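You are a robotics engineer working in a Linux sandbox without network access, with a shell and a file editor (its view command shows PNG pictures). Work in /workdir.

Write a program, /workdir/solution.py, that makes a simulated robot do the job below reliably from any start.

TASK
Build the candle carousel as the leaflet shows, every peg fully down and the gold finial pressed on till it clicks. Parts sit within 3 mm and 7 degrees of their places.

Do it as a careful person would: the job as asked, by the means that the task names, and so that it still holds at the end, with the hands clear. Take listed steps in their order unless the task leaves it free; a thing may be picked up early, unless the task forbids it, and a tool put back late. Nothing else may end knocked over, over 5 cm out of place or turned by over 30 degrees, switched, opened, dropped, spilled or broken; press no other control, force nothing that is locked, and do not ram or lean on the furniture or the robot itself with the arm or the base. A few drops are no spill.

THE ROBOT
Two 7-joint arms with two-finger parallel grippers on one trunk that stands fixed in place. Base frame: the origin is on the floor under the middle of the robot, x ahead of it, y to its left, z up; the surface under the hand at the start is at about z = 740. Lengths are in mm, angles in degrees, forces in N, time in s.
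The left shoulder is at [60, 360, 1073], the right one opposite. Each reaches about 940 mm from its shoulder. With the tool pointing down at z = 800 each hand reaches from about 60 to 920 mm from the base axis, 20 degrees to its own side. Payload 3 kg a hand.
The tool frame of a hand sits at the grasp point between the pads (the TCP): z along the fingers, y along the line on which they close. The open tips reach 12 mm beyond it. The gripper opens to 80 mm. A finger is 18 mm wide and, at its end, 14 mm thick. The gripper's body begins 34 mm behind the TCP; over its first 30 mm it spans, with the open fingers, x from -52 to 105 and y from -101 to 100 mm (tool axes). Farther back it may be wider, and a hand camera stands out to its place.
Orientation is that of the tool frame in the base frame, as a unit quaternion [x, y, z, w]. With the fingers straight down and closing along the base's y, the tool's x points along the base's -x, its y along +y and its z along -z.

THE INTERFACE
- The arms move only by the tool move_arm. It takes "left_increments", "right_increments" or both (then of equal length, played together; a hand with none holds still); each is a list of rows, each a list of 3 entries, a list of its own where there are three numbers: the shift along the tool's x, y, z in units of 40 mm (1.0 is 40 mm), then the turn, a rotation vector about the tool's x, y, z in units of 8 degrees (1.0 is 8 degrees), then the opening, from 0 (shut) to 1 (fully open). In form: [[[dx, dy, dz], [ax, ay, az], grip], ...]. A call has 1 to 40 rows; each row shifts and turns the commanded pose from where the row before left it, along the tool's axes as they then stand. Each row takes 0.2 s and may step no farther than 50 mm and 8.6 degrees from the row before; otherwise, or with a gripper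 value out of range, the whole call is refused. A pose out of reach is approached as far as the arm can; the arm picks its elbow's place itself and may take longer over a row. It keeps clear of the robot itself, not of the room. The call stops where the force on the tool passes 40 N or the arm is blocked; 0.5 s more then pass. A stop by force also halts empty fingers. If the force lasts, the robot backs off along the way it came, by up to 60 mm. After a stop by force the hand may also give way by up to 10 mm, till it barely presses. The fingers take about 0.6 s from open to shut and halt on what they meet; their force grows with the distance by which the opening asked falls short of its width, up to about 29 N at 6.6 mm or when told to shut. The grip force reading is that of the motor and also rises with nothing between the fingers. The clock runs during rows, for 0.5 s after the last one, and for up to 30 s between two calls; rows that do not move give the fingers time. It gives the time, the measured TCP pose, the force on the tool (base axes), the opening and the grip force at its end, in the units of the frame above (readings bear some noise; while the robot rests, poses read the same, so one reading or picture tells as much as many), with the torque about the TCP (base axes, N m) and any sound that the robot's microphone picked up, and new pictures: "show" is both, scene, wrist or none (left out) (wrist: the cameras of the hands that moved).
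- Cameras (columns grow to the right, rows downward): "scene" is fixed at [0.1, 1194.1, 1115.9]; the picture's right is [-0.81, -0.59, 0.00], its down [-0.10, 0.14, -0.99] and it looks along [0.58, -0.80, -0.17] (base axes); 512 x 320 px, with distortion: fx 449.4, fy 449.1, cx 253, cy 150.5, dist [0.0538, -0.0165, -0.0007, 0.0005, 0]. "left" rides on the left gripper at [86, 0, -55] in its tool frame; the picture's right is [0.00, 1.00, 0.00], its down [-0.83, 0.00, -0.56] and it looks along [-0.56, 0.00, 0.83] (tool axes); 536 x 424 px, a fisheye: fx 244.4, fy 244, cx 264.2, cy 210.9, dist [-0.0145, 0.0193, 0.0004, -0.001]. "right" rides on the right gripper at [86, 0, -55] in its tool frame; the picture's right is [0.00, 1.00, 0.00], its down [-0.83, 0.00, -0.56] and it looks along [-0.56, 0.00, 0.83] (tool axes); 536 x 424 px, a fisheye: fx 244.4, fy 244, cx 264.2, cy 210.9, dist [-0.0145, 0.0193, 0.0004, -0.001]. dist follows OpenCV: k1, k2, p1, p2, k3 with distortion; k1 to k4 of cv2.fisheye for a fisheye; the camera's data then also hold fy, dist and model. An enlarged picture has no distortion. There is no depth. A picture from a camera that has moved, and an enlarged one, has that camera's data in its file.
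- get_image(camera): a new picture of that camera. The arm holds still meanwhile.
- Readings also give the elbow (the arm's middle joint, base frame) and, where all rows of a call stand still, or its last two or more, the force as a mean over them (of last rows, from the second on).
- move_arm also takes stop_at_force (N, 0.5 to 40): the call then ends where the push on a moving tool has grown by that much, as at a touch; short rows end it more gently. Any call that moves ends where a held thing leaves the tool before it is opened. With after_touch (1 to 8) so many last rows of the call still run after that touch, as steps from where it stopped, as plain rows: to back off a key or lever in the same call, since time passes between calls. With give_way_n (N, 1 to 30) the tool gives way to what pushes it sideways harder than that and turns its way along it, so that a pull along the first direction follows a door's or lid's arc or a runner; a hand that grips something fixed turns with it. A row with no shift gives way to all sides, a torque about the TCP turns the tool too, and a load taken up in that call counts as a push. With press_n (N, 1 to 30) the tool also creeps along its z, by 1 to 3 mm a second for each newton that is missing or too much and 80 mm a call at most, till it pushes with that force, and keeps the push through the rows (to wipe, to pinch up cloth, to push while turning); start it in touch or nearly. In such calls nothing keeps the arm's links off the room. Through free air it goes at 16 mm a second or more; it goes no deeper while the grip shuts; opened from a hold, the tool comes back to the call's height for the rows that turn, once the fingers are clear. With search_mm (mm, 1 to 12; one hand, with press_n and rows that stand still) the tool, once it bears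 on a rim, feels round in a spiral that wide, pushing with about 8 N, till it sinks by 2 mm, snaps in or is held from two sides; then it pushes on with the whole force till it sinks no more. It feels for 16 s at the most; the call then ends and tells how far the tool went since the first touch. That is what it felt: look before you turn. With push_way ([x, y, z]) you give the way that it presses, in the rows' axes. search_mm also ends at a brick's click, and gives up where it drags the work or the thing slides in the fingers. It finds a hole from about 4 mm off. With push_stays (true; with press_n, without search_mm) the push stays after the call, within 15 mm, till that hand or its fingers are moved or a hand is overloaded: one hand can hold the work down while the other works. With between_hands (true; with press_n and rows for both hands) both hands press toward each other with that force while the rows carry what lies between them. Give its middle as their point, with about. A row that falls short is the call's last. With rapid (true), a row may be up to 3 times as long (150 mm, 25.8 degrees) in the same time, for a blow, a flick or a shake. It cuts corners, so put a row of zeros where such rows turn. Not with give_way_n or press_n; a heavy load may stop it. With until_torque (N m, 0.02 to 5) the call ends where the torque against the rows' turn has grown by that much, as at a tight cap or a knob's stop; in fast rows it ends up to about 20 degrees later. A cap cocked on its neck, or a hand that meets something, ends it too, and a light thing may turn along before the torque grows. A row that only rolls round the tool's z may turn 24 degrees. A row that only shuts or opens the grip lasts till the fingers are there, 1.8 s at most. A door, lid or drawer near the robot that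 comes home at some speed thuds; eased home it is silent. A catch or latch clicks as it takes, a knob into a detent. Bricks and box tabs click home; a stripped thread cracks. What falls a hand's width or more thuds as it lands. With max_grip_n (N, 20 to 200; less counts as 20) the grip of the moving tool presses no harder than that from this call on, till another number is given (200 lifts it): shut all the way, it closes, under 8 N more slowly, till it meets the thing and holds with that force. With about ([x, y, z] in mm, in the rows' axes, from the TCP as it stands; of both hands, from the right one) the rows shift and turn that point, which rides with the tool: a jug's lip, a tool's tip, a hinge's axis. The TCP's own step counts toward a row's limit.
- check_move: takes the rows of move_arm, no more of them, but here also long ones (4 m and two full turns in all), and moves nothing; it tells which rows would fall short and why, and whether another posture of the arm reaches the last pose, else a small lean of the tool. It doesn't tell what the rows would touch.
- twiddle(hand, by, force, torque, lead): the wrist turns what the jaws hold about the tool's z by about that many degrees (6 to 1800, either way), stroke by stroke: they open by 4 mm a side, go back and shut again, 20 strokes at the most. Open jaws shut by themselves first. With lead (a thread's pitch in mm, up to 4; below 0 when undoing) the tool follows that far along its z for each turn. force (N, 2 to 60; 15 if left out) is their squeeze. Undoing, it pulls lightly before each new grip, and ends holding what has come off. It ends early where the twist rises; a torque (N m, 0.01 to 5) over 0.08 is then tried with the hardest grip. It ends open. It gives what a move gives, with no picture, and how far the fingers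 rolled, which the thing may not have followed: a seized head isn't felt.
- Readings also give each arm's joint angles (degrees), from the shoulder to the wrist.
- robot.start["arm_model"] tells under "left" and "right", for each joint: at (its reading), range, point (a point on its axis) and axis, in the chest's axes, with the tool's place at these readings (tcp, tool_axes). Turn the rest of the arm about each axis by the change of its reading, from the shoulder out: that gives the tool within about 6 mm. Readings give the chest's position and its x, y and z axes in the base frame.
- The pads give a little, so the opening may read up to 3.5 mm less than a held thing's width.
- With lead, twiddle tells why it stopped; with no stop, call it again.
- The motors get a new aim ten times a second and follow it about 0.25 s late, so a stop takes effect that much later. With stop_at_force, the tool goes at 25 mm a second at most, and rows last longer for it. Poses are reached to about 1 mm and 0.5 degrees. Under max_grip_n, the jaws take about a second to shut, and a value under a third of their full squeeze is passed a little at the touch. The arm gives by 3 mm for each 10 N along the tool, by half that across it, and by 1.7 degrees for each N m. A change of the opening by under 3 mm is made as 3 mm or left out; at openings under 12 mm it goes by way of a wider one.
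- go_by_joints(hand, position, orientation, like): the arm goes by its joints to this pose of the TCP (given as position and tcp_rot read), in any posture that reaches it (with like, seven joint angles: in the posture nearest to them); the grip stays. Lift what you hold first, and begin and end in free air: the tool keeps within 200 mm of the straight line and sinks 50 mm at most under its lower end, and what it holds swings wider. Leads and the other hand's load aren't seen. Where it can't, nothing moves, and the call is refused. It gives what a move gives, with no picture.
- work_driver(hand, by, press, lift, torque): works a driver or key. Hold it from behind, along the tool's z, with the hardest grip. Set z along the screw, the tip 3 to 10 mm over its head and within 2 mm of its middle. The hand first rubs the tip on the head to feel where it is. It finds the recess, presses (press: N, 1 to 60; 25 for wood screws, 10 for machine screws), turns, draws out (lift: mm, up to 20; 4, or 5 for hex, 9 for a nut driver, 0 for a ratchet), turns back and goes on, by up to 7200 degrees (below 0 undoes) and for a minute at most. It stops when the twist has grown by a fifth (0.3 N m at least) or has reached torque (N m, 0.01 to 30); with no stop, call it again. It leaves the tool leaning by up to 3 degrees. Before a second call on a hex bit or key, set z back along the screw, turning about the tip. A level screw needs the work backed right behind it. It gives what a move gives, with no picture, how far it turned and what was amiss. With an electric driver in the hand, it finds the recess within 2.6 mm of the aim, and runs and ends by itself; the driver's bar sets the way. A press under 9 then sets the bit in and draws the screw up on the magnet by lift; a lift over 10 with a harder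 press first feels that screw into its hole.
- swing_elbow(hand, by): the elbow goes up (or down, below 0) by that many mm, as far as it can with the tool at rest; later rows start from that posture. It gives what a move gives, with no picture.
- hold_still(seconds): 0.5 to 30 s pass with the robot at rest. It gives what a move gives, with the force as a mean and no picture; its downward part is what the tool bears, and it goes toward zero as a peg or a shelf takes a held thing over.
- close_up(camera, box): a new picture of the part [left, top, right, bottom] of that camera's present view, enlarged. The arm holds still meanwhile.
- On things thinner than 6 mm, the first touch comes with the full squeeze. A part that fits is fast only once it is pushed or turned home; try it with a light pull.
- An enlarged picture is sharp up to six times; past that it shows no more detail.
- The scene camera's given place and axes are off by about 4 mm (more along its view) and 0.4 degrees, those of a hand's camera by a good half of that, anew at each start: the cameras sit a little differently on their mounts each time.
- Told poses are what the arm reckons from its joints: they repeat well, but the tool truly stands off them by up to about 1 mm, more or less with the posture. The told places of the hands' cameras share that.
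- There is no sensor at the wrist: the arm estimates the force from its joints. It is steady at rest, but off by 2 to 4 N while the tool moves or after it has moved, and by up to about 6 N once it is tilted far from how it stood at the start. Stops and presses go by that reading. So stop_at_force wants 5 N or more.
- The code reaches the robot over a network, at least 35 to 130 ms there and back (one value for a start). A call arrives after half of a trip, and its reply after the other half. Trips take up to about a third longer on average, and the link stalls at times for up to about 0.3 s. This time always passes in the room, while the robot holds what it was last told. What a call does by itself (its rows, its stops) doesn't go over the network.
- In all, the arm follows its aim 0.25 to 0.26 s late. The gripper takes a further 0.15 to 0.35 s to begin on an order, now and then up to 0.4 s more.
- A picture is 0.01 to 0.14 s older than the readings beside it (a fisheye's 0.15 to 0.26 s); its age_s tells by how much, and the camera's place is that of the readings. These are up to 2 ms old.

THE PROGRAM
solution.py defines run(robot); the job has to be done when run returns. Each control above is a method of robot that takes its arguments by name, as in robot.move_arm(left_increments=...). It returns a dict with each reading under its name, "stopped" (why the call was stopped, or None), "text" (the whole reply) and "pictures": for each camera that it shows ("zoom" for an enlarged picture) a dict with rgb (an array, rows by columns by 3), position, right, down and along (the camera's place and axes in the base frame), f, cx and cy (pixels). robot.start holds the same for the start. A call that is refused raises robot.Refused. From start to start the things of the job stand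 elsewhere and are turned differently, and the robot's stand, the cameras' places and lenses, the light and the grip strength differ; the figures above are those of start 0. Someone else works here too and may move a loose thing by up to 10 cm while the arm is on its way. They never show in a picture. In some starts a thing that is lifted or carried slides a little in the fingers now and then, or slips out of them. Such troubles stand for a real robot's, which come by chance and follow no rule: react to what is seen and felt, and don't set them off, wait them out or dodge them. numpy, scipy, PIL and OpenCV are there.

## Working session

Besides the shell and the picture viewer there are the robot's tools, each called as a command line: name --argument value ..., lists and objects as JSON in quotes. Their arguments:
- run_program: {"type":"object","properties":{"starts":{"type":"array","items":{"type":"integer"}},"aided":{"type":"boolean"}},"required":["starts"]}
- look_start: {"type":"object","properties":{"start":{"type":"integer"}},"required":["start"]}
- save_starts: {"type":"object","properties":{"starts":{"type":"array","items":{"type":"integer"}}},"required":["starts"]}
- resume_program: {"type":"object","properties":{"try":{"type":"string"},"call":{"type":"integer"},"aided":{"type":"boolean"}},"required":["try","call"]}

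Start 0 reads:
t: 0.0
left_position: [528.2, 239.8, 1013.3]
left_tcp_rot: [-0.001, 1.0, 0.0, 0.0]
left_ft_force: [0.0, 0.0, 0.0]
left_torque: [0.0, 0.0, 0.0]
left_width: 80.0
left_grip_force: 0.1
left_joint angles: [8.0, -6.9, 6.3, 135.6, 0.9, 51.2, 13.7]
left_elbow: [102.0, 345.0, 1396.9]
right_position: [525.9, -153.1, 1023.4]
right_tcp_rot: [-0.001, 1.0, 0.0, 0.0]
right_ft_force: [0.0, 0.0, 0.0]
right_torque: [0.0, 0.0, 0.0]
right_width: 80.0
right_grip_force: 0.1
right_joint angles: [19.3, -3.3, 4.6, 129.9, 0.3, 53.4, 23.6]
right_elbow: [118.0, -333.1, 1393.0]
chest position: [-0.0, 0.2, 1073.0]
chest axes: [[1.0, 0.0004, 0.0], [-0.0004, 1.0, 0.0], [0.0, 0.0, 1.0]]
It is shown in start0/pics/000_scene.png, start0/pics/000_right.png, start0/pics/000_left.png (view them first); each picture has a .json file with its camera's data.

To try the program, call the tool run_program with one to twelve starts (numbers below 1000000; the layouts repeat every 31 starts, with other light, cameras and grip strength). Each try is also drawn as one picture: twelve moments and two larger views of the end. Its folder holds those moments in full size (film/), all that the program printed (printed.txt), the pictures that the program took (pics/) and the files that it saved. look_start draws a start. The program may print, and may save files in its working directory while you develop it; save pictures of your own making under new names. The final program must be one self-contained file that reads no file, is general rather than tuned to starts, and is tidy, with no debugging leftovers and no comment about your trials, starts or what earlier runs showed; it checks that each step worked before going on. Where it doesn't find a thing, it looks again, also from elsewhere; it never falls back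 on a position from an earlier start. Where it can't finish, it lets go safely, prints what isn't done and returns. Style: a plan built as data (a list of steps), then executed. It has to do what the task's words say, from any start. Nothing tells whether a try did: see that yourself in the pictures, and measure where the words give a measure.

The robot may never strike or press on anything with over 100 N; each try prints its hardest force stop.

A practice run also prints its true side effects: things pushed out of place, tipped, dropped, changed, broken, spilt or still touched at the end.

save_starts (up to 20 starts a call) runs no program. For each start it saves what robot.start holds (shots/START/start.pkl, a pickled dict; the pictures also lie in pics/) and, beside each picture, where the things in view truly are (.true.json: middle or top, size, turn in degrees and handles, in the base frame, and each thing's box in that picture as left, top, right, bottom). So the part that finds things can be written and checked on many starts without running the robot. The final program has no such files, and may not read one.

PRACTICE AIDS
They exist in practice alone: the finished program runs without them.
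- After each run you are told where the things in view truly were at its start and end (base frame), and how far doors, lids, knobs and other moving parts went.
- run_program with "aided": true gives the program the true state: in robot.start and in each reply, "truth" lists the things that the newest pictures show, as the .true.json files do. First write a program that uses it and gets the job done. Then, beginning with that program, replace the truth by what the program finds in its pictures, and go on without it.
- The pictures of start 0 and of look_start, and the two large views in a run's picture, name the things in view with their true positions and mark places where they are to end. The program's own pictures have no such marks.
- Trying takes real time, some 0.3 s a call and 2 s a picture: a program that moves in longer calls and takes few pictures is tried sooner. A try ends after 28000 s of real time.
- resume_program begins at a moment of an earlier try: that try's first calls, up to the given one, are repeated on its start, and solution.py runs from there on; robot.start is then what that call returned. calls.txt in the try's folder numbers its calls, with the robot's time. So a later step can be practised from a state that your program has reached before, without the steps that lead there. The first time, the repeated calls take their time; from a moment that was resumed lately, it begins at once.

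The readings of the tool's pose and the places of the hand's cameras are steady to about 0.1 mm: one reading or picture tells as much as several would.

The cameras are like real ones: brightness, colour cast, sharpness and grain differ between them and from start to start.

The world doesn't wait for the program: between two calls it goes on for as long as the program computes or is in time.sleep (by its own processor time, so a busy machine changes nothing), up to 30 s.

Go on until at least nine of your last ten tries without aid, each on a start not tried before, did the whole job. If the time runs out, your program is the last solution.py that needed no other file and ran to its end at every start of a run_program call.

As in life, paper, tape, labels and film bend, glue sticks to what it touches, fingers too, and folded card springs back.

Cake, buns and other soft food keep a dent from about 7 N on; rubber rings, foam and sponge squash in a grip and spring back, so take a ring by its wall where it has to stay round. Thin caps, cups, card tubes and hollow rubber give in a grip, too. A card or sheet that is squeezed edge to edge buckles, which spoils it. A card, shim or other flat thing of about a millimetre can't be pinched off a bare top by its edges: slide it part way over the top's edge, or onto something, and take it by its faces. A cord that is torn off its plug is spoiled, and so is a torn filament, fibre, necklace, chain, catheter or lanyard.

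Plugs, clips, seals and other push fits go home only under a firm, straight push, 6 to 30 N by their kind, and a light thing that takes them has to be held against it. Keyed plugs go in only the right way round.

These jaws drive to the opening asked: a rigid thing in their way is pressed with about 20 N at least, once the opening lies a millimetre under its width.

```bash
cd /workdir; ls -laR . | head -50; cat start0/pics/*.json; nproc; free -g; python3 -c "import cv2, scipy, numpy; print(cv2.__version__, scipy.__version__, numpy.__version__)"
```

```text
.:
total 16
drwxr-xr-x  4 agent agent 4096 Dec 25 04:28 .
drwxr-xr-x 22 root  root  4096 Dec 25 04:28 ..
drwxr-xr-x  2 agent agent 4096 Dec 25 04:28 pics
drwxr-xr-x  3 agent agent 4096 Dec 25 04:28 start0

./pics:
total 8
drwxr-xr-x 2 agent agent 4096 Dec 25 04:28 .
drwxr-xr-x 4 agent agent 4096 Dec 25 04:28 ..

./start0:
total 12
drwxr-xr-x 3 agent agent 4096 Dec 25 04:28 .
drwxr-xr-x 4 agent agent 4096 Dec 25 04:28 ..
drwxr-xr-x 2 agent agent 4096 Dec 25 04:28 pics

./start0/pics:
total 880
drwxr-xr-x 2 agent agent   4096 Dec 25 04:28 .
drwxr-xr-x 3 agent agent   4096 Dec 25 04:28 ..
-rw-r--r-- 1 agent agent    269 Jan  1  1970 000_left.json
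-rw-r--r-- 1 agent agent 324286 Jan  1  1970 000_left.png
-rw-r--r-- 1 agent agent    267 Jan  1  1970 000_right.json
-rw-r--r-- 1 agent agent 315270 Jan  1  1970 000_right.png
-rw-r--r-- 1 agent agent    274 Jan  1  1970 000_scene.json
-rw-r--r-- 1 agent agent 235680 Jan  1  1970 000_scene.png
{"position": [442.1, 240.2, 1068.6], "right": [-0.0021, 1.0, 0.0009], "down": [0.8277, 0.0012, 0.5612], "along": [0.5612, 0.0018, -0.8277], "f": 244.4, "cx": 264.2, "cy": 210.9, "fy": 244.0, "dist": [-0.0145, 0.0193, 0.0004, -0.001], "model": "fisheye", "age_s": 0.232}{"position": [439.9, -153.2, 1078.0], "right": [-0.0018, 1.0, -0.0], "down": [0.8275, 0.0015, 0.5614], "along": [0.5614, 0.001, -0.8275], "f": 244.4, "cx": 264.2, "cy": 210.9, "fy": 244.0, "dist": [-0.0145, 0.0193, 0.0004, -0.001], "model": "fisheye", "age_s": 0.193}{"position": [0.1, 1194.1, 1115.9], "right": [-0.8085, -0.5885, 0.0], "down": [-0.0986, 0.1354, -0.9859], "along": [0.5802, -0.797, -0.1675], "f": 449.4, "cx": 253.0, "cy": 150.5, "fy": 449.1, "dist": [0.0538, -0.0165, -0.0007, 0.0005, 0], "model": "radial", "age_s": 0.087}2
               total        used        free      shared  buff/cache   available
Mem:               3           0           3           0           0           3
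Swap:              0           0           0
4.12.0 1.16.1 2.3.5
```

View /workdir/start0/pics/000_scene.png

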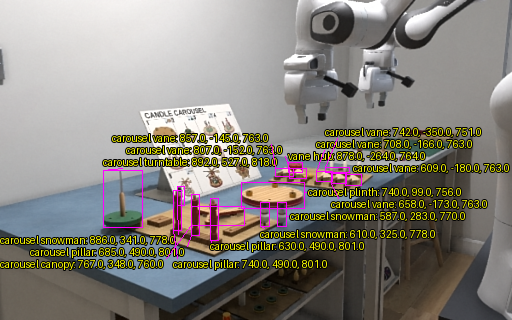

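View /workdir/start0/pics/000_right.png

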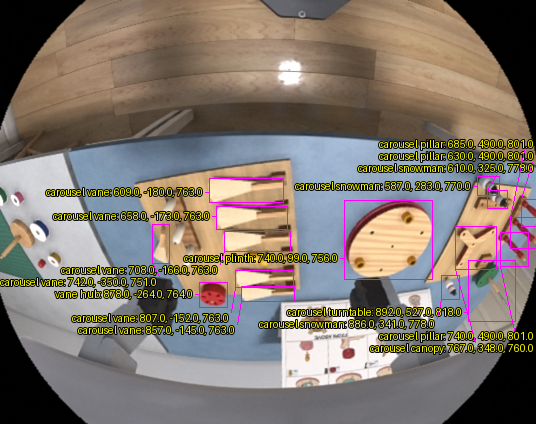

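View /workdir/start0/pics/000_left.png

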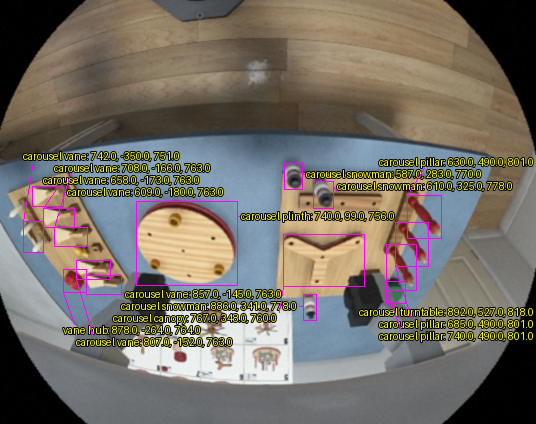

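save_starts --starts '[0,1,2,3,4,5,6,7,8,9,10,11,12,13,14,15,16,17,18,19]'

```text
shots/0: start.pkl, pics/000_scene.true.json, pics/000_right.true.json, pics/000_left.true.json
shots/1: start.pkl, pics/000_scene.true.json, pics/000_right.true.json, pics/000_left.true.json
shots/2: start.pkl, pics/000_scene.true.json, pics/000_right.true.json, pics/000_left.true.json
shots/3: start.pkl, pics/000_scene.true.json, pics/000_right.true.json, pics/000_left.true.json
shots/4: start.pkl, pics/000_scene.true.json, pics/000_right.true.json, pics/000_left.true.json
shots/5: start.pkl, pics/000_scene.true.json, pics/000_right.true.json, pics/000_left.true.json
shots/6: start.pkl, pics/000_scene.true.json, pics/000_right.true.json, pics/000_left.true.json
shots/7: start.pkl, pics/000_scene.true.json, pics/000_right.true.json, pics/000_left.true.json
shots/8: start.pkl, pics/000_scene.true.json, pics/000_right.true.json, pics/000_left.true.json
shots/9: start.pkl, pics/000_scene.true.json, pics/000_right.true.json, pics/000_left.true.json
shots/10: start.pkl, pics/000_scene.true.json, pics/000_right.true.json, pics/000_left.true.json
shots/11: start.pkl, pics/000_scene.true.json, pics/000_right.true.json, pics/000_left.true.json
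shots/12: start.pkl, pics/000_scene.true.json, pics/000_right.true.json, pics/000_left.true.json
shots/13: start.pkl, pics/000_scene.true.json, pics/000_right.true.json, pics/000_left.true.json
shots/14: start.pkl, pics/000_scene.true.json, pics/000_right.true.json, pics/000_left.true.json
shots/15: start.pkl, pics/000_scene.true.json, pics/000_right.true.json, pics/000_left.true.json
shots/16: start.pkl, pics/000_scene.true.json, pics/000_right.true.json, pics/000_left.true.json
shots/17: start.pkl, pics/000_scene.true.json, pics/000_right.true.json, pics/000_left.true.json
shots/18: start.pkl, pics/000_scene.true.json, pics/000_right.true.json, pics/000_left.true.json
shots/19: start.pkl, pics/000_scene.true.json, pics/000_right.true.json, pics/000_left.true.json
```

look_start --start 1

```text
t: 0.0
left_position: [490.6, 223.5, 1007.7]
left_tcp_rot: [0.0, 1.0, 0.0, 0.0]
left_ft_force: [0.0, 0.0, 0.0]
left_torque: [0.0, 0.0, 0.0]
left_width: 79.9
left_grip_force: 0.1
left_joint angles: [10.0, -11.8, 7.5, 141.8, 2.0, 49.8, 16.1]
left_elbow: [73.0, 347.1, 1399.2]
right_position: [365.2, -648.7, 1011.6]
right_tcp_rot: [0.0, 1.0, 0.0, 0.0]
right_ft_force: [0.0, 0.0, 0.0]
right_torque: [0.0, 0.0, 0.0]
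right_width: 79.9
right_grip_force: 0.0
right_joint angles: [-43.5, -17.6, 0.1, 147.0, 0.0, 50.6, -43.4]
right_elbow: [47.9, -347.9, 1399.0]
chest position: [0.2, 0.1, 1073.0]
chest axes: [[1.0, 0.0004, 0.0], [-0.0004, 1.0, 0.0], [0.0, 0.0, 1.0]]
pictures: runs/002_start1/pics/000_scene.png, runs/002_start1/pics/000_right.png, runs/002_start1/pics/000_left.png
```

```bash
cd /workdir; for c in scene left right; do python3 -c "
import json
d=json.load(open('shots/0/pics/000_$c.true.json'))
print(type(d))
for x in (d if isinstance(d,list) else d.items()): print(x)
"; done; ls -R shots/0 runs; python3 -c "
import pickle
d=pickle.load(open('shots/0/start.pkl','rb'))
for k,v in d.items():
    if k=='pictures':
        for c,p in v.items(): print(c,{a:(b if a!='rgb' else b.shape) for a,b in p.items()})
    else: print(k,repr(v))
"
```

```text
<class 'dict'>
('time_s', 0.0)
('things', [{'name': 'carousel plinth', 'centre': [740.0, 99.0, 756.0], 'size': [190.0, 190.0, 33.0], 'yaw': -93.0, 'tilt': 0, 'foot_top_z': [740.0, 773.0], 'box': [241, 182, 304, 208]}, {'name': 'carousel turntable', 'centre': [892.0, 527.0, 818.0], 'size': [89.0, 89.0, 140.0], 'yaw': 158.0, 'tilt': 0, 'foot_top_z': [748.0, 888.0], 'box': [103, 170, 142, 227]}, {'name': 'carousel snowman', 'centre': [610.0, 325.0, 778.0], 'size': [23.0, 23.0, 60.0], 'yaw': 141.0, 'tilt': 0, 'foot_top_z': [748.0, 808.0], 'box': [260, 202, 269, 226]}, {'name': 'carousel snowman', 'centre': [587.0, 283.0, 770.0], 'size': [23.0, 23.0, 60.0], 'yaw': 3.0, 'tilt': 0, 'foot_top_z': [740.0, 800.0], 'box': [277, 202, 286, 226]}, {'name': 'carousel snowman', 'centre': [886.0, 341.0, 778.0], 'size': [23.0, 23.0, 60.0], 'yaw': -94.0, 'tilt': 0, 'foot_top_z': [748.0, 808.0], 'box': [177, 186, 184, 205]}, {'name': 'carousel pillar', 'centre':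 [630.0, 490.0, 801.0], 'size': [17.0, 17.0, 104.0], 'yaw': -90.0, 'tilt': 0, 'foot_top_z': [749.0, 853.0], 'box': [210, 198, 218, 240]}, {'name': 'carousel pillar', 'centre': [685.0, 490.0, 801.0], 'size': [17.0, 17.0, 104.0], 'yaw': -90.0, 'tilt': 0, 'foot_top_z': [749.0, 853.0], 'box': [191, 194, 199, 235]}, {'name': 'carousel pillar', 'centre': [740.0, 490.0, 801.0], 'size': [17.0, 17.0, 104.0], 'yaw': -90.0, 'tilt': 0, 'foot_top_z': [749.0, 853.0], 'box': [173, 190, 181, 230]}, {'name': 'carousel canopy', 'centre': [767.0, 348.0, 760.0], 'size': [142.0, 127.0, 8.0], 'yaw': -90.0, 'tilt': 0, 'foot_top_z': [756.0, 764.0], 'box': [191, 206, 244, 225]}, {'name': 'vane hub', 'centre': [878.0, -264.0, 764.0], 'size': [55.0, 55.0, 33.0], 'yaw': 133.0, 'tilt': 0, 'foot_top_z': [748.0, 781.0], 'box': [288, 162, 302, 172]}, {'name': 'carousel vane', 'centre': [609.0, -180.0, 763.0], 'size': [110.0, 33.0, 28.0], 'yaw': -82.0, 'tilt': 3, 'foot_top_z': [745.0, 780.0], 'box': [345, 174, 361, 185]}, {'name': 'carousel vane', 'centre': [658.0, -173.0, 763.0], 'size': [110.0, 33.0, 28.0], 'yaw': -82.0, 'tilt': 3, 'foot_top_z': [745.0, 780.0], 'box': [331, 173, 346, 183]}, {'name': 'carousel vane', 'centre': [708.0, -166.0, 763.0], 'size': [110.0, 33.0, 28.0], 'yaw': -82.0, 'tilt': 3, 'foot_top_z': [745.0, 780.0], 'box': [316, 171, 332, 181]}, {'name': 'carousel vane', 'centre': [742.0, -350.0, 751.0], 'size': [110.0, 33.0, 28.0], 'yaw': -23.0, 'tilt': 23, 'foot_top_z': [721.0, 782.0], 'box': [325, 167, 349, 172]}, {'name': 'carousel vane', 'centre': [807.0, -152.0, 763.0], 'size': [110.0, 33.0, 28.0], 'yaw': -82.0, 'tilt': 3, 'foot_top_z': [745.0, 780.0], 'box': [289, 168, 306, 178]}, {'name': 'carousel vane', 'centre': [857.0, -145.0, 763.0], 'size': [110.0, 33.0, 28.0], 'yaw': -82.0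, 'tilt': 3, 'foot_top_z': [745.0, 780.0], 'box': [275, 168, 293, 176]}])
<class 'dict'>
('time_s', 0.0)
('things', [{'name': 'carousel plinth', 'centre': [740.0, 99.0, 756.0], 'size': [190.0, 190.0, 33.0], 'yaw': -93.0, 'tilt': 0, 'foot_top_z': [740.0, 773.0], 'box': [136, 201, 237, 285]}, {'name': 'carousel turntable', 'centre': [892.0, 527.0, 818.0], 'size': [89.0, 89.0, 140.0], 'yaw': 158.0, 'tilt': 0, 'foot_top_z': [748.0, 888.0], 'box': [386, 281, 405, 303]}, {'name': 'carousel snowman', 'centre': [610.0, 325.0, 778.0], 'size': [23.0, 23.0, 60.0], 'yaw': 141.0, 'tilt': 0, 'foot_top_z': [748.0, 808.0], 'box': [313, 181, 333, 208]}, {'name': 'carousel snowman', 'centre': [587.0, 283.0, 770.0], 'size': [23.0, 23.0, 60.0], 'yaw': 3.0, 'tilt': 0, 'foot_top_z': [740.0, 800.0], 'box': [284, 163, 302, 189]}, {'name': 'carousel snowman', 'centre': [886.0, 341.0, 778.0], 'size': [23.0, 23.0, 60.0], 'yaw': -94.0, 'tilt': 0, 'foot_top_z': [748.0, 808.0], 'box': [303, 294, 316, 320]}, {'name': 'carousel pillar', 'centre': [630.0, 490.0, 801.0], 'size': [17.0, 17.0, 104.0], 'yaw': -90.0, 'tilt': 0, 'foot_top_z': [749.0, 853.0], 'box': [407, 195, 441, 238]}, {'name': 'carousel pillar', 'centre': [685.0, 490.0, 801.0], 'size': [17.0, 17.0, 104.0], 'yaw': -90.0, 'tilt': 0, 'foot_top_z': [749.0, 853.0], 'box': [395, 222, 428, 266]}, {'name': 'carousel pillar', 'centre': [740.0, 490.0, 801.0], 'size': [17.0, 17.0, 104.0], 'yaw': -90.0, 'tilt': 0, 'foot_top_z': [749.0, 853.0], 'box': [386, 244, 416, 290]}, {'name': 'carousel canopy', 'centre': [767.0, 348.0, 760.0], 'size': [142.0, 127.0, 8.0], 'yaw': -90.0, 'tilt': 0, 'foot_top_z': [756.0, 764.0], 'box': [283, 234, 364, 286]}, {'name': 'vane hub', 'centre': [878.0, -264.0, 764.0], 'size': [55.0, 55.0, 33.0], 'yaw': 133.0, 'tilt': 0,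 'foot_top_z': [748.0, 781.0], 'box': [63, 269, 86, 292]}, {'name': 'carousel vane', 'centre': [609.0, -180.0, 763.0], 'size': [110.0, 33.0, 28.0], 'yaw': -82.0, 'tilt': 3, 'foot_top_z': [745.0, 780.0], 'box': [32, 186, 63, 206]}, {'name': 'carousel vane', 'centre': [658.0, -173.0, 763.0], 'size': [110.0, 33.0, 28.0], 'yaw': -82.0, 'tilt': 3, 'foot_top_z': [745.0, 780.0], 'box': [43, 208, 74, 227]}, {'name': 'carousel vane', 'centre': [708.0, -166.0, 763.0], 'size': [110.0, 33.0, 28.0], 'yaw': -82.0, 'tilt': 3, 'foot_top_z': [745.0, 780.0], 'box': [54, 227, 87, 246]}, {'name': 'carousel vane', 'centre': [742.0, -350.0, 751.0], 'size': [110.0, 33.0, 28.0], 'yaw': -23.0, 'tilt': 23, 'foot_top_z': [721.0, 782.0], 'box': [23, 221, 43, 252]}, {'name': 'carousel vane', 'centre': [807.0, -152.0, 763.0], 'size': [110.0, 33.0, 28.0], 'yaw': -82.0, 'tilt': 3, 'foot_top_z': [745.0, 780.0], 'box': [76, 260, 110, 279]}, {'name': 'carousel vane', 'centre': [857.0, -145.0, 763.0], 'size': [110.0, 33.0, 28.0], 'yaw': -82.0, 'tilt': 3, 'foot_top_z': [745.0, 780.0], 'box': [86, 275, 121, 294]}])
<class 'dict'>
('time_s', 0.0)
('things', [{'name': 'carousel plinth', 'centre': [740.0, 99.0, 756.0], 'size': [190.0, 190.0, 33.0], 'yaw': -93.0, 'tilt': 0, 'foot_top_z': [740.0, 773.0], 'box': [344, 200, 432, 279]}, {'name': 'carousel turntable', 'centre': [892.0, 527.0, 818.0], 'size': [89.0, 89.0, 140.0], 'yaw': 158.0, 'tilt': 0, 'foot_top_z': [748.0, 888.0], 'box': [468, 260, 515, 321]}, {'name': 'carousel snowman', 'centre': [610.0, 325.0, 778.0], 'size': [23.0, 23.0, 60.0], 'yaw': 141.0, 'tilt': 0, 'foot_top_z': [748.0, 808.0], 'box': [487, 190, 507, 208]}, {'name': 'carousel snowman', 'centre': [587.0, 283.0, 770.0], 'size': [23.0, 23.0, 60.0], 'yaw': 3.0, 'tilt': 0, 'foot_top_z': [740.0,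 800.0], 'box': [477, 176, 499, 195]}, {'name': 'carousel snowman', 'centre': [886.0, 341.0, 778.0], 'size': [23.0, 23.0, 60.0], 'yaw': -94.0, 'tilt': 0, 'foot_top_z': [748.0, 808.0], 'box': [441, 275, 459, 299]}, {'name': 'carousel pillar', 'centre': [630.0, 490.0, 801.0], 'size': [17.0, 17.0, 104.0], 'yaw': -90.0, 'tilt': 0, 'foot_top_z': [749.0, 853.0], 'box': [521, 199, 544, 226]}, {'name': 'carousel pillar', 'centre': [685.0, 490.0, 801.0], 'size': [17.0, 17.0, 104.0], 'yaw': -90.0, 'tilt': 0, 'foot_top_z': [749.0, 853.0], 'box': [510, 217, 538, 248]}, {'name': 'carousel pillar', 'centre': [740.0, 490.0, 801.0], 'size': [17.0, 17.0, 104.0], 'yaw': -90.0, 'tilt': 0, 'foot_top_z': [749.0, 853.0], 'box': [500, 232, 528, 266]}, {'name': 'carousel canopy', 'centre': [767.0, 348.0, 760.0], 'size': [142.0, 127.0, 8.0], 'yaw': -90.0, 'tilt': 0, 'foot_top_z': [756.0, 764.0], 'box': [455, 226, 496, 269]}, {'name': 'vane hub', 'centre': [878.0, -264.0, 764.0], 'size': [55.0, 55.0, 33.0], 'yaw': 133.0, 'tilt': 0, 'foot_top_z': [748.0, 781.0], 'box': [199, 282, 227, 307]}, {'name': 'carousel vane', 'centre': [609.0, -180.0, 763.0], 'size': [110.0, 33.0, 28.0], 'yaw': -82.0, 'tilt': 3, 'foot_top_z': [745.0, 780.0], 'box': [209, 178, 283, 202]}, {'name': 'carousel vane', 'centre': [658.0, -173.0, 763.0], 'size': [110.0, 33.0, 28.0], 'yaw': -82.0, 'tilt': 3, 'foot_top_z': [745.0, 780.0], 'box': [216, 206, 287, 229]}, {'name': 'carousel vane', 'centre': [708.0, -166.0, 763.0], 'size': [110.0, 33.0, 28.0], 'yaw': -82.0, 'tilt': 3, 'foot_top_z': [745.0, 780.0], 'box': [224, 231, 290, 251]}, {'name': 'carousel vane', 'centre': [742.0, -350.0, 751.0], 'size': [110.0, 33.0, 28.0], 'yaw': -23.0, 'tilt': 23, 'foot_top_z': [721.0, 782.0], 'box': [152, 224, 169, 263]}, {'name': 'carousel vane',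 'centre': [807.0, -152.0, 763.0], 'size': [110.0, 33.0, 28.0], 'yaw': -82.0, 'tilt': 3, 'foot_top_z': [745.0, 780.0], 'box': [235, 270, 293, 287]}, {'name': 'carousel vane', 'centre': [857.0, -145.0, 763.0], 'size': [110.0, 33.0, 28.0], 'yaw': -82.0, 'tilt': 3, 'foot_top_z': [745.0, 780.0], 'box': [241, 286, 294, 301]}])
runs:
002_start1

runs/002_start1:
pics

runs/002_start1/pics:
000_left.json
000_left.png
000_right.json
000_right.png
000_scene.json
000_scene.png

shots/0:
pics
start.pkl

shots/0/pics:
000_left.json
000_left.png
000_left.true.json
000_right.json
000_right.png
000_right.true.json
000_scene.json
000_scene.png
000_scene.true.json
stopped None
text 't: 0.0\nleft_position: [528.2, 239.8, 1013.3]\nleft_tcp_rot: [-0.001, 1.0, 0.0, 0.0]\nleft_ft_force: [0.0, 0.0, 0.0]\nleft_torque: [0.0, 0.0, 0.0]\nleft_width: 80.0\nleft_grip_force: 0.1\nleft_joint angles: [8.0, -6.9, 6.3, 135.6, 0.9, 51.2, 13.7]\nleft_elbow: [102.0, 345.0, 1396.9]\nright_position: [525.9, -153.1, 1023.4]\nright_tcp_rot: [-0.001, 1.0, 0.0, 0.0]\nright_ft_force: [0.0, 0.0, 0.0]\nright_torque: [0.0, 0.0, 0.0]\nright_width: 80.0\nright_grip_force: 0.1\nright_joint angles: [19.3, -3.3, 4.6, 129.9, 0.3, 53.4, 23.6]\nright_elbow: [118.0, -333.1, 1393.0]\nchest position: [-0.0, 0.2, 1073.0]\nchest axes: [[1.0, 0.0004, 0.0], [-0.0004, 1.0, 0.0], [0.0, 0.0, 1.0]]'
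t 0.0
left_position [528.2, 239.8, 1013.3]
left_tcp_rot [-0.001, 1.0, 0.0, 0.0]
left_ft_force [0.0, 0.0, 0.0]
left_torque [0.0, 0.0, 0.0]
left_width 80.0
left_grip_force 0.1
left_joint angles [8.0, -6.9, 6.3, 135.6, 0.9, 51.2, 13.7]
left_elbow [102.0, 345.0, 1396.9]
right_position [525.9, -153.1, 1023.4]
right_tcp_rot [-0.001, 1.0, 0.0, 0.0]
right_ft_force [0.0, 0.0, 0.0]
right_torque [0.0, 0.0, 0.0]
right_width 80.0
right_grip_force 0.1
right_joint angles [19.3, -3.3, 4.6, 129.9, 0.3, 53.4, 23.6]
right_elbow [118.0, -333.1, 1393.0]
chest position [-0.0, 0.2, 1073.0]
chest axes [[1.0, 0.0004, 0.0], [-0.0004, 1.0, 0.0], [0.0, 0.0, 1.0]]
scene {'position': array([1.0000e-01, 1.1941e+03, 1.1159e+03]), 'right': array([-0.8085, -0.5885,  0.    ]), 'down': array([-0.0986,  0.1354, -0.9859]), 'along': array([ 0.5802, -0.797 , -0.1675]), 'f': 449.4, 'cx': 253.0, 'cy': 150.5, 'fy': 449.1, 'dist': array([ 0.0538, -0.0165, -0.0007,  0.0005,  0.    ]), 'model': 'radial', 'age_s': 0.087, 'rgb': (320, 512, 3)}
right {'position': array([ 439.9, -153.2, 1078. ]), 'right': array([-0.0018,  1.    , -0.    ]), 'down': array([0.8275, 0.0015, 0.5614]), 'along': array([ 0.5614,  0.001 , -0.8275]), 'f': 244.4, 'cx': 264.2, 'cy': 210.9, 'fy': 244.0, 'dist': array([-0.0145,  0.0193,  0.0004, -0.001 ]), 'model': 'fisheye', 'age_s': 0.193, 'rgb': (424, 536, 3)}
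left {'position': array([ 442.1,  240.2, 1068.6]), 'right': array([-2.1e-03,  1.0e+00,  9.0e-04]), 'down': array([0.8277, 0.0012, 0.5612]), 'along': array([ 0.5612,  0.0018, -0.8277]), 'f': 244.4, 'cx': 264.2, 'cy': 210.9, 'fy': 244.0, 'dist': array([-0.0145,  0.0193,  0.0004, -0.001 ]), 'model': 'fisheye', 'age_s': 0.232, 'rgb': (424, 536, 3)}
arm_model {'left': {'at': [7.98, -6.85, 6.33, 135.61, 0.93, 51.23, 13.72], 'range': [[-164.0, 164.0], [-99.0, 99.0], [-164.0, 164.0], [6.0, 174.0], [-164.0, 164.0], [-33.0, 179.0], [-209.0, 119.0]], 'point': [[60.0, 360.0, 0.0], [60.0, 360.0, 0.0], [22.7, 365.2, 313.7], [102.0, 344.9, 323.5], [442.7, 260.6, 147.2], [442.7, 260.6, 147.2], [528.2, 239.9, 40.2]], 'axis': [[0.0, 0.0, -1.0], [0.1389, 0.9903, 0.0], [0.1181, -0.0166, -0.9929], [0.2465, 0.9691, 0.0132], [-0.7573, 0.1841, 0.6265], [0.2366, 0.9716, 0.0005], [0.0004, -0.0006, 1.0]], 'slides': [False, False, False, False, False, False, False], 'tcp': [528.2, 239.9, -59.8], 'tool_axes': [[-1.0, -0.0006, 0.0004], [-0.0006, 1.0, 0.0006], [-0.0004, 0.0006, -1.0]]}, 'right': {'at': [19.25, -3.29, 4.62, 129.88, 0.33, 53.41, 23.64], 'range': [[-164.0, 164.0], [-99.0, 99.0], [-164.0, 164.0], [6.0, 174.0], [-164.0, 164.0], [-33.0, 179.0], [-209.0, 119.0]], 'point': [[60.0, -360.0, 0.0], [60.0, -360.0, 0.0], [42.9, -366.0, 315.5], [118.2, -332.6, 320.2], [445.4, -188.7, 157.5], [445.4, -188.7, 157.5], [526.0, -153.4, 50.5]], 'axis': [[0.0, 0.0, 1.0], [-0.3298, 0.9441, 0.0], [-0.0542, -0.0189, 0.9983], [-0.4045, 0.9145, -0.0046], [0.7354, 0.3223, -0.5962], [-0.4014, 0.9159, 0.0], [-0.0001, -0.0001, -1.0]], 'slides': [False, False, False, False, False, False, False], 'tcp': [526.0, -153.4, -49.5], 'tool_axes': [[-1.0, -0.0005, 0.0001], [-0.0005, 1.0, -0.0001], [-0.0001, -0.0001, -1.0]]}}
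```

View /workdir/runs/002_start1/pics/000_scene.png

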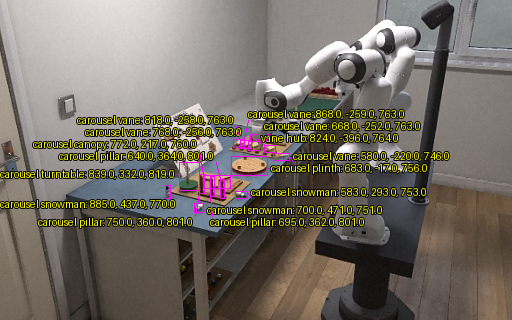

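save_starts --starts '[20,21,22,23,24,25,26,27,28,29,30]'

```text
shots/20: start.pkl, pics/000_scene.true.json, pics/000_right.true.json, pics/000_left.true.json
shots/21: start.pkl, pics/000_scene.true.json, pics/000_right.true.json, pics/000_left.true.json
shots/22: start.pkl, pics/000_scene.true.json, pics/000_right.true.json, pics/000_left.true.json
shots/23: start.pkl, pics/000_scene.true.json, pics/000_right.true.json, pics/000_left.true.json
shots/24: start.pkl, pics/000_scene.true.json, pics/000_right.true.json, pics/000_left.true.json
shots/25: start.pkl, pics/000_scene.true.json, pics/000_right.true.json, pics/000_left.true.json
shots/26: start.pkl, pics/000_scene.true.json, pics/000_right.true.json, pics/000_left.true.json
shots/27: start.pkl, pics/000_scene.true.json, pics/000_right.true.json, pics/000_left.true.json
shots/28: start.pkl, pics/000_scene.true.json, pics/000_right.true.json, pics/000_left.true.json
shots/29: start.pkl, pics/000_scene.true.json, pics/000_right.true.json, pics/000_left.true.json
shots/30: start.pkl, pics/000_scene.true.json, pics/000_right.true.json, pics/000_left.true.json
```

```bash
cd /workdir; mkdir -p dev view; cat > dev/lay.py <<'E'
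import json,pickle,sys
for s in range(31):
    th={}
    for c in ('scene','left','right'):
        for x in json.load(open(f'shots/{s}/pics/000_{c}.true.json'))['things']:
            th[(x['name'],tuple(x['centre']))]=x
    d=pickle.load(open(f'shots/{s}/start.pkl','rb'))
    print('== start',s,d['left_position'],d['right_position'],d['pictures']['scene']['position'])
    by={}
    for (n,c),x in th.items():
        by.setdefault(n.split()[-1],[]).append('(%d,%d,%d y%d t%d)'%(*c,x['yaw'],x['tilt']))
    sz={n.split()[-1]:x['size'] for (n,c),x in th.items()}
    for n in sorted(by): print('  ',n,[int(v) for v in sz[n]],' '.join(by[n]))
E
python3 dev/lay.py > dev/lay.txt; head -130 dev/lay.txt
```

```text
== start 0 [528.2, 239.8, 1013.3] [525.9, -153.1, 1023.4] [1.0000e-01 1.1941e+03 1.1159e+03]
   canopy [142, 127, 8] (767,348,760 y-90 t0)
   hub [55, 55, 33] (878,-264,764 y133 t0)
   pillar [17, 17, 104] (630,490,801 y-90 t0) (685,490,801 y-90 t0) (740,490,801 y-90 t0)
   plinth [190, 190, 33] (740,99,756 y-93 t0)
   snowman [23, 23, 60] (610,325,778 y141 t0) (587,283,770 y3 t0) (886,341,778 y-94 t0)
   turntable [89, 89, 140] (892,527,818 y158 t0)
   vane [110, 33, 28] (609,-180,763 y-82 t3) (658,-173,763 y-82 t3) (708,-166,763 y-82 t3) (742,-350,751 y-23 t23) (807,-152,763 y-82 t3) (857,-145,763 y-82 t3)
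== start 1 [490.6, 223.5, 1007.7] [365.2, -648.7, 1011.6] [-239.4 1946.1 1723.6]
   canopy [142, 127, 8] (772,217,760 y-92 t0)
   hub [55, 55, 33] (824,-396,764 y34 t0)
   pillar [17, 17, 104] (640,364,801 y-92 t0) (695,362,801 y-92 t0) (750,360,801 y-92 t0)
   plinth [190, 190, 33] (683,-17,756 y162 t0)
   snowman [23, 23, 60] (885,437,770 y137 t0) (583,293,753 y-87 t101) (700,471,751 y170 t94)
   turntable [89, 89, 140] (839,332,819 y-92 t0)
   vane [110, 33, 28] (580,-220,746 y-110 t33) (668,-252,763 y-92 t3) (718,-254,763 y-92 t3) (768,-256,763 y-92 t3) (818,-258,763 y-92 t3) (868,-259,763 y-92 t3)
== start 2 [518.3, 295.0, 986.4] [535.5, -178.6, 1085.0] [ 580.5 1067.1 1083.3]
   canopy [142, 127, 8] (767,398,760 y-90 t0)
   hub [55, 55, 33] (859,-253,764 y-114 t0)
   pillar [17, 17, 104] (630,540,801 y-90 t0) (685,540,801 y-90 t0) (740,540,801 y-90 t0)
   plinth [190, 190, 33] (761,140,756 y-179 t0)
   snowman [23, 23, 60] (588,552,770 y-170 t0) (704,402,762 y-100 t76) (628,327,778 y151 t0)
   turntable [89, 89, 140] (920,492,807 y-88 t18)
   vane [110, 33, 28] (594,-74,763 y-91 t3) (644,-75,763 y-91 t3) (644,-249,758 y-22 t80) (717,-33,750 y-97 t25) (794,-77,763 y-91 t3) (844,-78,763 y-91 t3)
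== start 3 [513.5, 346.9, 1025.9] [562.5, -137.7, 1028.0] [ 160.7 -607.4 1079. ]
   canopy [142, 127, 8] (767,398,760 y-90 t0)
   hub [55, 55, 33] (828,-250,764 y20 t0)
   pillar [17, 17, 104] (630,540,801 y-90 t0) (685,540,801 y-90 t0) (740,540,801 y-90 t0)
   plinth [190, 190, 33] (764,139,756 y-85 t0)
   snowman [23, 23, 60] (589,441,770 y3 t0) (585,572,770 y-47 t0) (863,344,778 y-64 t0)
   turntable [89, 89, 140] (821,549,818 y-113 t0)
   vane [110, 33, 28] (620,-99,763 y-90 t3) (670,-99,763 y-90 t3) (720,-99,763 y-90 t3) (770,-99,763 y-90 t3) (820,-99,763 y-90 t3) (870,-99,763 y-90 t3)
== start 4 [646.4, 243.5, 1040.3] [495.6, -169.5, 1083.2] [ 345.4 -782.9 1163.6]
   canopy [142, 127, 8] (767,298,760 y-90 t0)
   hub [55, 55, 33] (847,-327,764 y158 t0)
   pillar [17, 17, 104] (630,440,801 y-90 t0) (685,440,801 y-90 t0) (740,440,801 y-90 t0)
   plinth [190, 190, 33] (724,52,756 y-81 t0)
   snowman [23, 23, 60] (588,245,770 y23 t0) (884,154,751 y0 t94) (693,282,759 y90 t94)
   turntable [89, 89, 140] (903,371,810 y-109 t0)
   vane [110, 33, 28] (586,-156,754 y-110 t27) (661,-156,763 y-98 t4) (711,-163,763 y-98 t3) (760,-171,763 y-98 t3) (810,-178,763 y-98 t3) (859,-185,763 y-98 t3)
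== start 5 [569.2, 385.8, 990.9] [624.7, -207.8, 1034.2] [   76.4 -1019.1  1418.7]
   canopy [142, 127, 8] (668,377,760 y-85 t0)
   hub [55, 55, 33] (723,-328,764 y3 t0)
   pillar [17, 17, 104] (519,507,801 y-85 t0) (574,512,801 y-85 t0) (629,516,801 y-85 t0)
   plinth [190, 190, 33] (641,118,756 y53 t0)
   snowman [23, 23, 60] (525,467,778 y-151 t0) (512,331,778 y80 t0) (768,432,778 y176 t0)
   turntable [89, 89, 140] (741,530,818 y171 t0)
   vane [110, 33, 28] (497,-183,754 y-79 t29) (554,-165,763 y-86 t4) (604,-161,763 y-86 t4) (654,-158,763 y-86 t3) (704,-155,763 y-86 t3) (801,-295,748 y89 t16)
== start 6 [450.3, 271.9, 1036.3] [652.1, -135.1, 1055.7] [ 266.1 -873.3 1322.1]
   canopy [142, 127, 8] (667,298,760 y-90 t0)
   hub [55, 55, 33] (740,-333,764 y-67 t0)
   pillar [17, 17, 104] (530,440,801 y-90 t0) (585,440,801 y-90 t0) (640,440,801 y-90 t0)
   plinth [190, 190, 33] (690,68,756 y-82 t0)
   snowman [23, 23, 60] (496,261,778 y-163 t0) (692,457,778 y-165 t0) (487,444,770 y-46 t0)
   turntable [89, 89, 140] (794,419,818 y3 t0)
   vane [110, 33, 28] (521,-402,750 y-110 t31) (482,-205,749 y164 t36) (568,-124,753 y88 t72) (643,-185,763 y-84 t3) (692,-180,763 y-84 t3) (742,-174,763 y-84 t3)
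== start 7 [663.1, 203.4, 1040.5] [542.0, -385.4, 1012.6] [ 318.6 1174.8 1228.7]
   canopy [142, 127, 8] (767,198,760 y-90 t0)
   hub [55, 55, 33] (867,-443,764 y-157 t0)
   pillar [17, 17, 104] (630,340,801 y-90 t0) (685,340,801 y-90 t0) (740,340,801 y-90 t0)
   plinth [190, 190, 33] (686,-77,756 y-41 t0)
   snowman [23, 23, 60] (707,377,778 y144 t0) (602,106,770 y154 t0) (678,164,778 y173 t0)
   turntable [89, 89, 140] (847,379,818 y-169 t0)
   vane [110, 33, 28] (603,-315,763 y-88 t3) (653,-313,763 y-88 t3) (703,-311,763 y-88 t3) (656,-500,754 y-165 t80) (803,-306,763 y-88 t3) (853,-304,763 y-88 t3)
== start 8 [553.8, 339.6, 1030.8] [530.3, -119.1, 1004.2] [ 181.1  958.2 1307.6]
   canopy [142, 127, 8] (717,348,760 y-90 t0)
   hub [55, 55, 33] (818,-232,764 y-27 t0)
   pillar [17, 17, 104] (580,490,801 y-90 t0) (635,490,801 y-90 t0) (690,490,801 y-90 t0)
   plinth [190, 190, 33] (662,110,756 y-14 t0)
   snowman [23, 23, 60] (595,448,778 y-18 t0) (536,267,770 y61 t0) (535,334,770 y175 t0)
   turntable [89, 89, 140] (806,558,807 y-63 t18)
   vane [110, 33, 28] (553,-132,763 y-84 t3) (603,-127,763 y-84 t3) (652,-121,763 y-84 t3) (702,-116,763 y-84 t3) (752,-111,763 y-84 t3) (802,-105,763 y-84 t3)
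== start 9 [472.1, 302.1, 1081.1] [582.0, -136.4, 1091.5] [-104.4 1141.5 1307. ]
   canopy [142, 127, 8] (667,298,760 y-90 t0)
   hub [55, 55, 33] (785,-277,764 y-175 t0)
   pillar [17, 17, 104] (530,440,801 y-90 t0) (585,440,801 y-90 t0) (640,440,801 y-90 t0)
   plinth [190, 190, 33] (599,68,756 y-140 t0)
   snowman [23, 23, 60] (764,275,778 y151 t0) (542,393,778 y-121 t0) (488,462,770 y-102 t0)
   turntable [89, 89, 140] (730,415,819 y-90 t0)
   vane [110, 33, 28] (497,-217,756 y-76 t29) (569,-157,763 y-94 t3) (657,-191,754 y-86 t29) (726,-371,750 y-53 t31) (719,-167,763 y-94 t3) (769,-171,763 y-94 t3)
== start 10 [589.0, 186.3, 982.5] [491.6, -215.9, 984.3] [ 168.8 1207.5 1436.9]
   canopy [142, 127, 8] (667,248,760 y-90 t0)
   hub [55, 55, 33] (767,-391,764 y116 t0)
   pillar [17, 17, 104] (530,390,801 y-90 t0) (585,390,801 y-90 t0) (640,390,801 y-90 t0)
   plinth [190, 190, 33] (632,19,756 y138 t0)
   snowman [23, 23, 60] (773,275,778 y24 t0) (562,269,778 y109 t0) (791,227,778 y93 t0)
   turntable [89, 89, 140] (757,457,807 y-178 t18)
   vane [110, 33, 28] (507,-261,763 y-81 t3) (556,-254,763 y-81 t3) (522,-453,750 y166 t80) (618,-190,750 y90 t31) (705,-232,763 y-81 t3) (754,-224,763 y-81 t3)
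== start 11 [555.0, 219.5, 986.3] [635.8, -237.6, 982.1] [ 353.5  852.4 1095.5]
   canopy [142, 127, 8] (733,222,760 y-90 t0)
   hub [55, 55, 33] (837,-417,764 y-74 t0)
   pillar [17, 17, 104] (597,365,801 y-90 t0) (652,365,801 y-90 t0) (707,364,801 y-90 t0)
   plinth [190, 190, 33] (778,-1,756 y161 t0)
   snowman [23, 23, 60] (730,334,759 y-38 t94) (843,242,778 y-124 t0) (703,400,778 y-179 t0)
   turntable [89, 89, 140] (890,364,810 y-19 t0)
   vane [110, 33, 28] (582,-277,754 y92 t80) (656,-254,763 y-94 t3) (706,-258,763 y-94 t3) (607,-448,749 y-19 t11) (805,-266,763 y-94 t3) (855,-270,763 y-94 t3)
== start 12 [536.4, 359.7, 1008.6] [592.8, -126.7, 1076.0] [ 204.3 -727.4 1315.4]
   canopy [142, 127, 8] (657,313,760 y-83 t0)
   hub [55, 55, 33] (746,-314,764 y-89 t0)
   pillar [17, 17, 104] (504,438,801 y-83 t0) (558,444,801 y-83 t0) (613,451,801 y-83 t0)
   plinth [190, 190, 33] (662,81,756 y-172 t0)
   snowman [23, 23, 60] (556,535,770 y69 t0) (604,536,770 y-98 t0) (491,374,778 y123 t0)
   turntable [89, 89, 140] (743,528,810 y66 t0)
   vane [110, 33, 28] (516,-154,763 y-84 t3) (566,-149,763 y-84 t3) (616,-144,763 y-84 t3) (517,-346,750 y138 t80) (715,-134,763 y-84 t3) (765,-129,763 y-84 t3)
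== start 13 [586.3, 168.0, 1088.5] [625.1, -305.2, 1024.0] [ 219.4 -900.1 1231.7]
   canopy [142, 127, 8] (774,192,760 y-90 t0)
   hub [55, 55, 33] (800,-501,763 y-42 t14)
   pillar [17, 17, 104] (638,335,801 y-90 t0) (693,334,801 y-90 t0) (748,334,801 y-90 t0)
   plinth [190, 190, 33] (730,-70,756 y32 t0)
   snowman [23, 23, 60] (665,296,778 y-174 t0) (682,140,778 y-167 t0) (587,123,770 y118 t0)
   turntable [89, 89, 140] (865,348,818 y-143 t0)
   vane [110, 33, 28] (613,-304,763 y-89 t3) (679,-504,750 y-143 t31) (713,-303,763 y-89 t3) (763,-302,763 y-89 t3) (813,-301,763 y-89 t3) (897,-344,750 y56 t31)
== start 14 [456.7, 276.0, 1083.5] [582.8, -193.5, 1008.6] [ 216.9  899.2 1253.3]
   canopy [142, 127, 8] (667,348,760 y-90 t0)
   hub [55, 55, 33] (806,-317,763 y114 t14)
   pillar [17, 17, 104] (530,490,801 y-90 t0) (585,490,801 y-90 t0) (640,490,801 y-90 t0)
   plinth [190, 190, 33] (660,92,756 y122 t0)
   snowman [23, 23, 60] (557,273,778 y-177 t0) (520,540,770 y-163 t0) (790,287,778 y-91 t0)
   turntable [89, 89, 140] (730,465,819 y-90 t0)
   vane [110, 33, 28] (492,-136,750 y-83 t24) (567,-170,763 y-88 t3) (617,-168,763 y-88 t3) (687,-336,750 y-96 t32) (717,-166,763 y-88 t3) (767,-164,763 y-88 t3)
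== start 15 [619.5, 249.3, 1039.5] [553.8, -176.8, 1001.8] [ 298.7 -822.8 1141. ]
   canopy [142, 127, 8] (655,278,760 y-85 t0)
   hub [55, 55, 33] (775,-359,764 y119 t0)
   pillar [17, 17, 104] (506,407,801 y-85 t0) (561,412,801 y-85 t0) (616,417,801 y-85 t0)
   plinth [190, 190, 33] (683,49,756 y-172 t0)
   snowman [23, 23, 60] (538,488,770 y35 t0) (853,288,751 y-81 t94) (621,377,778 y-86 t0)
   turntable [89, 89, 140] (723,435,818 y-62 t0)
   vane [110, 33, 28] (473,-173,749 y-92 t12) (557,-224,763 y-92 t3) (607,-226,763 y-92 t3) (657,-228,763 y-92 t3) (707,-230,763 y-92 t3) (757,-232,763 y-92 t3)
== start 16 [474.3, 436.6, 1034.4] [483.6, -41.9, 985.1] [  66.4 1290.  1309.6]
   canopy [142, 127, 8] (618,392,760 y-89 t0)
```

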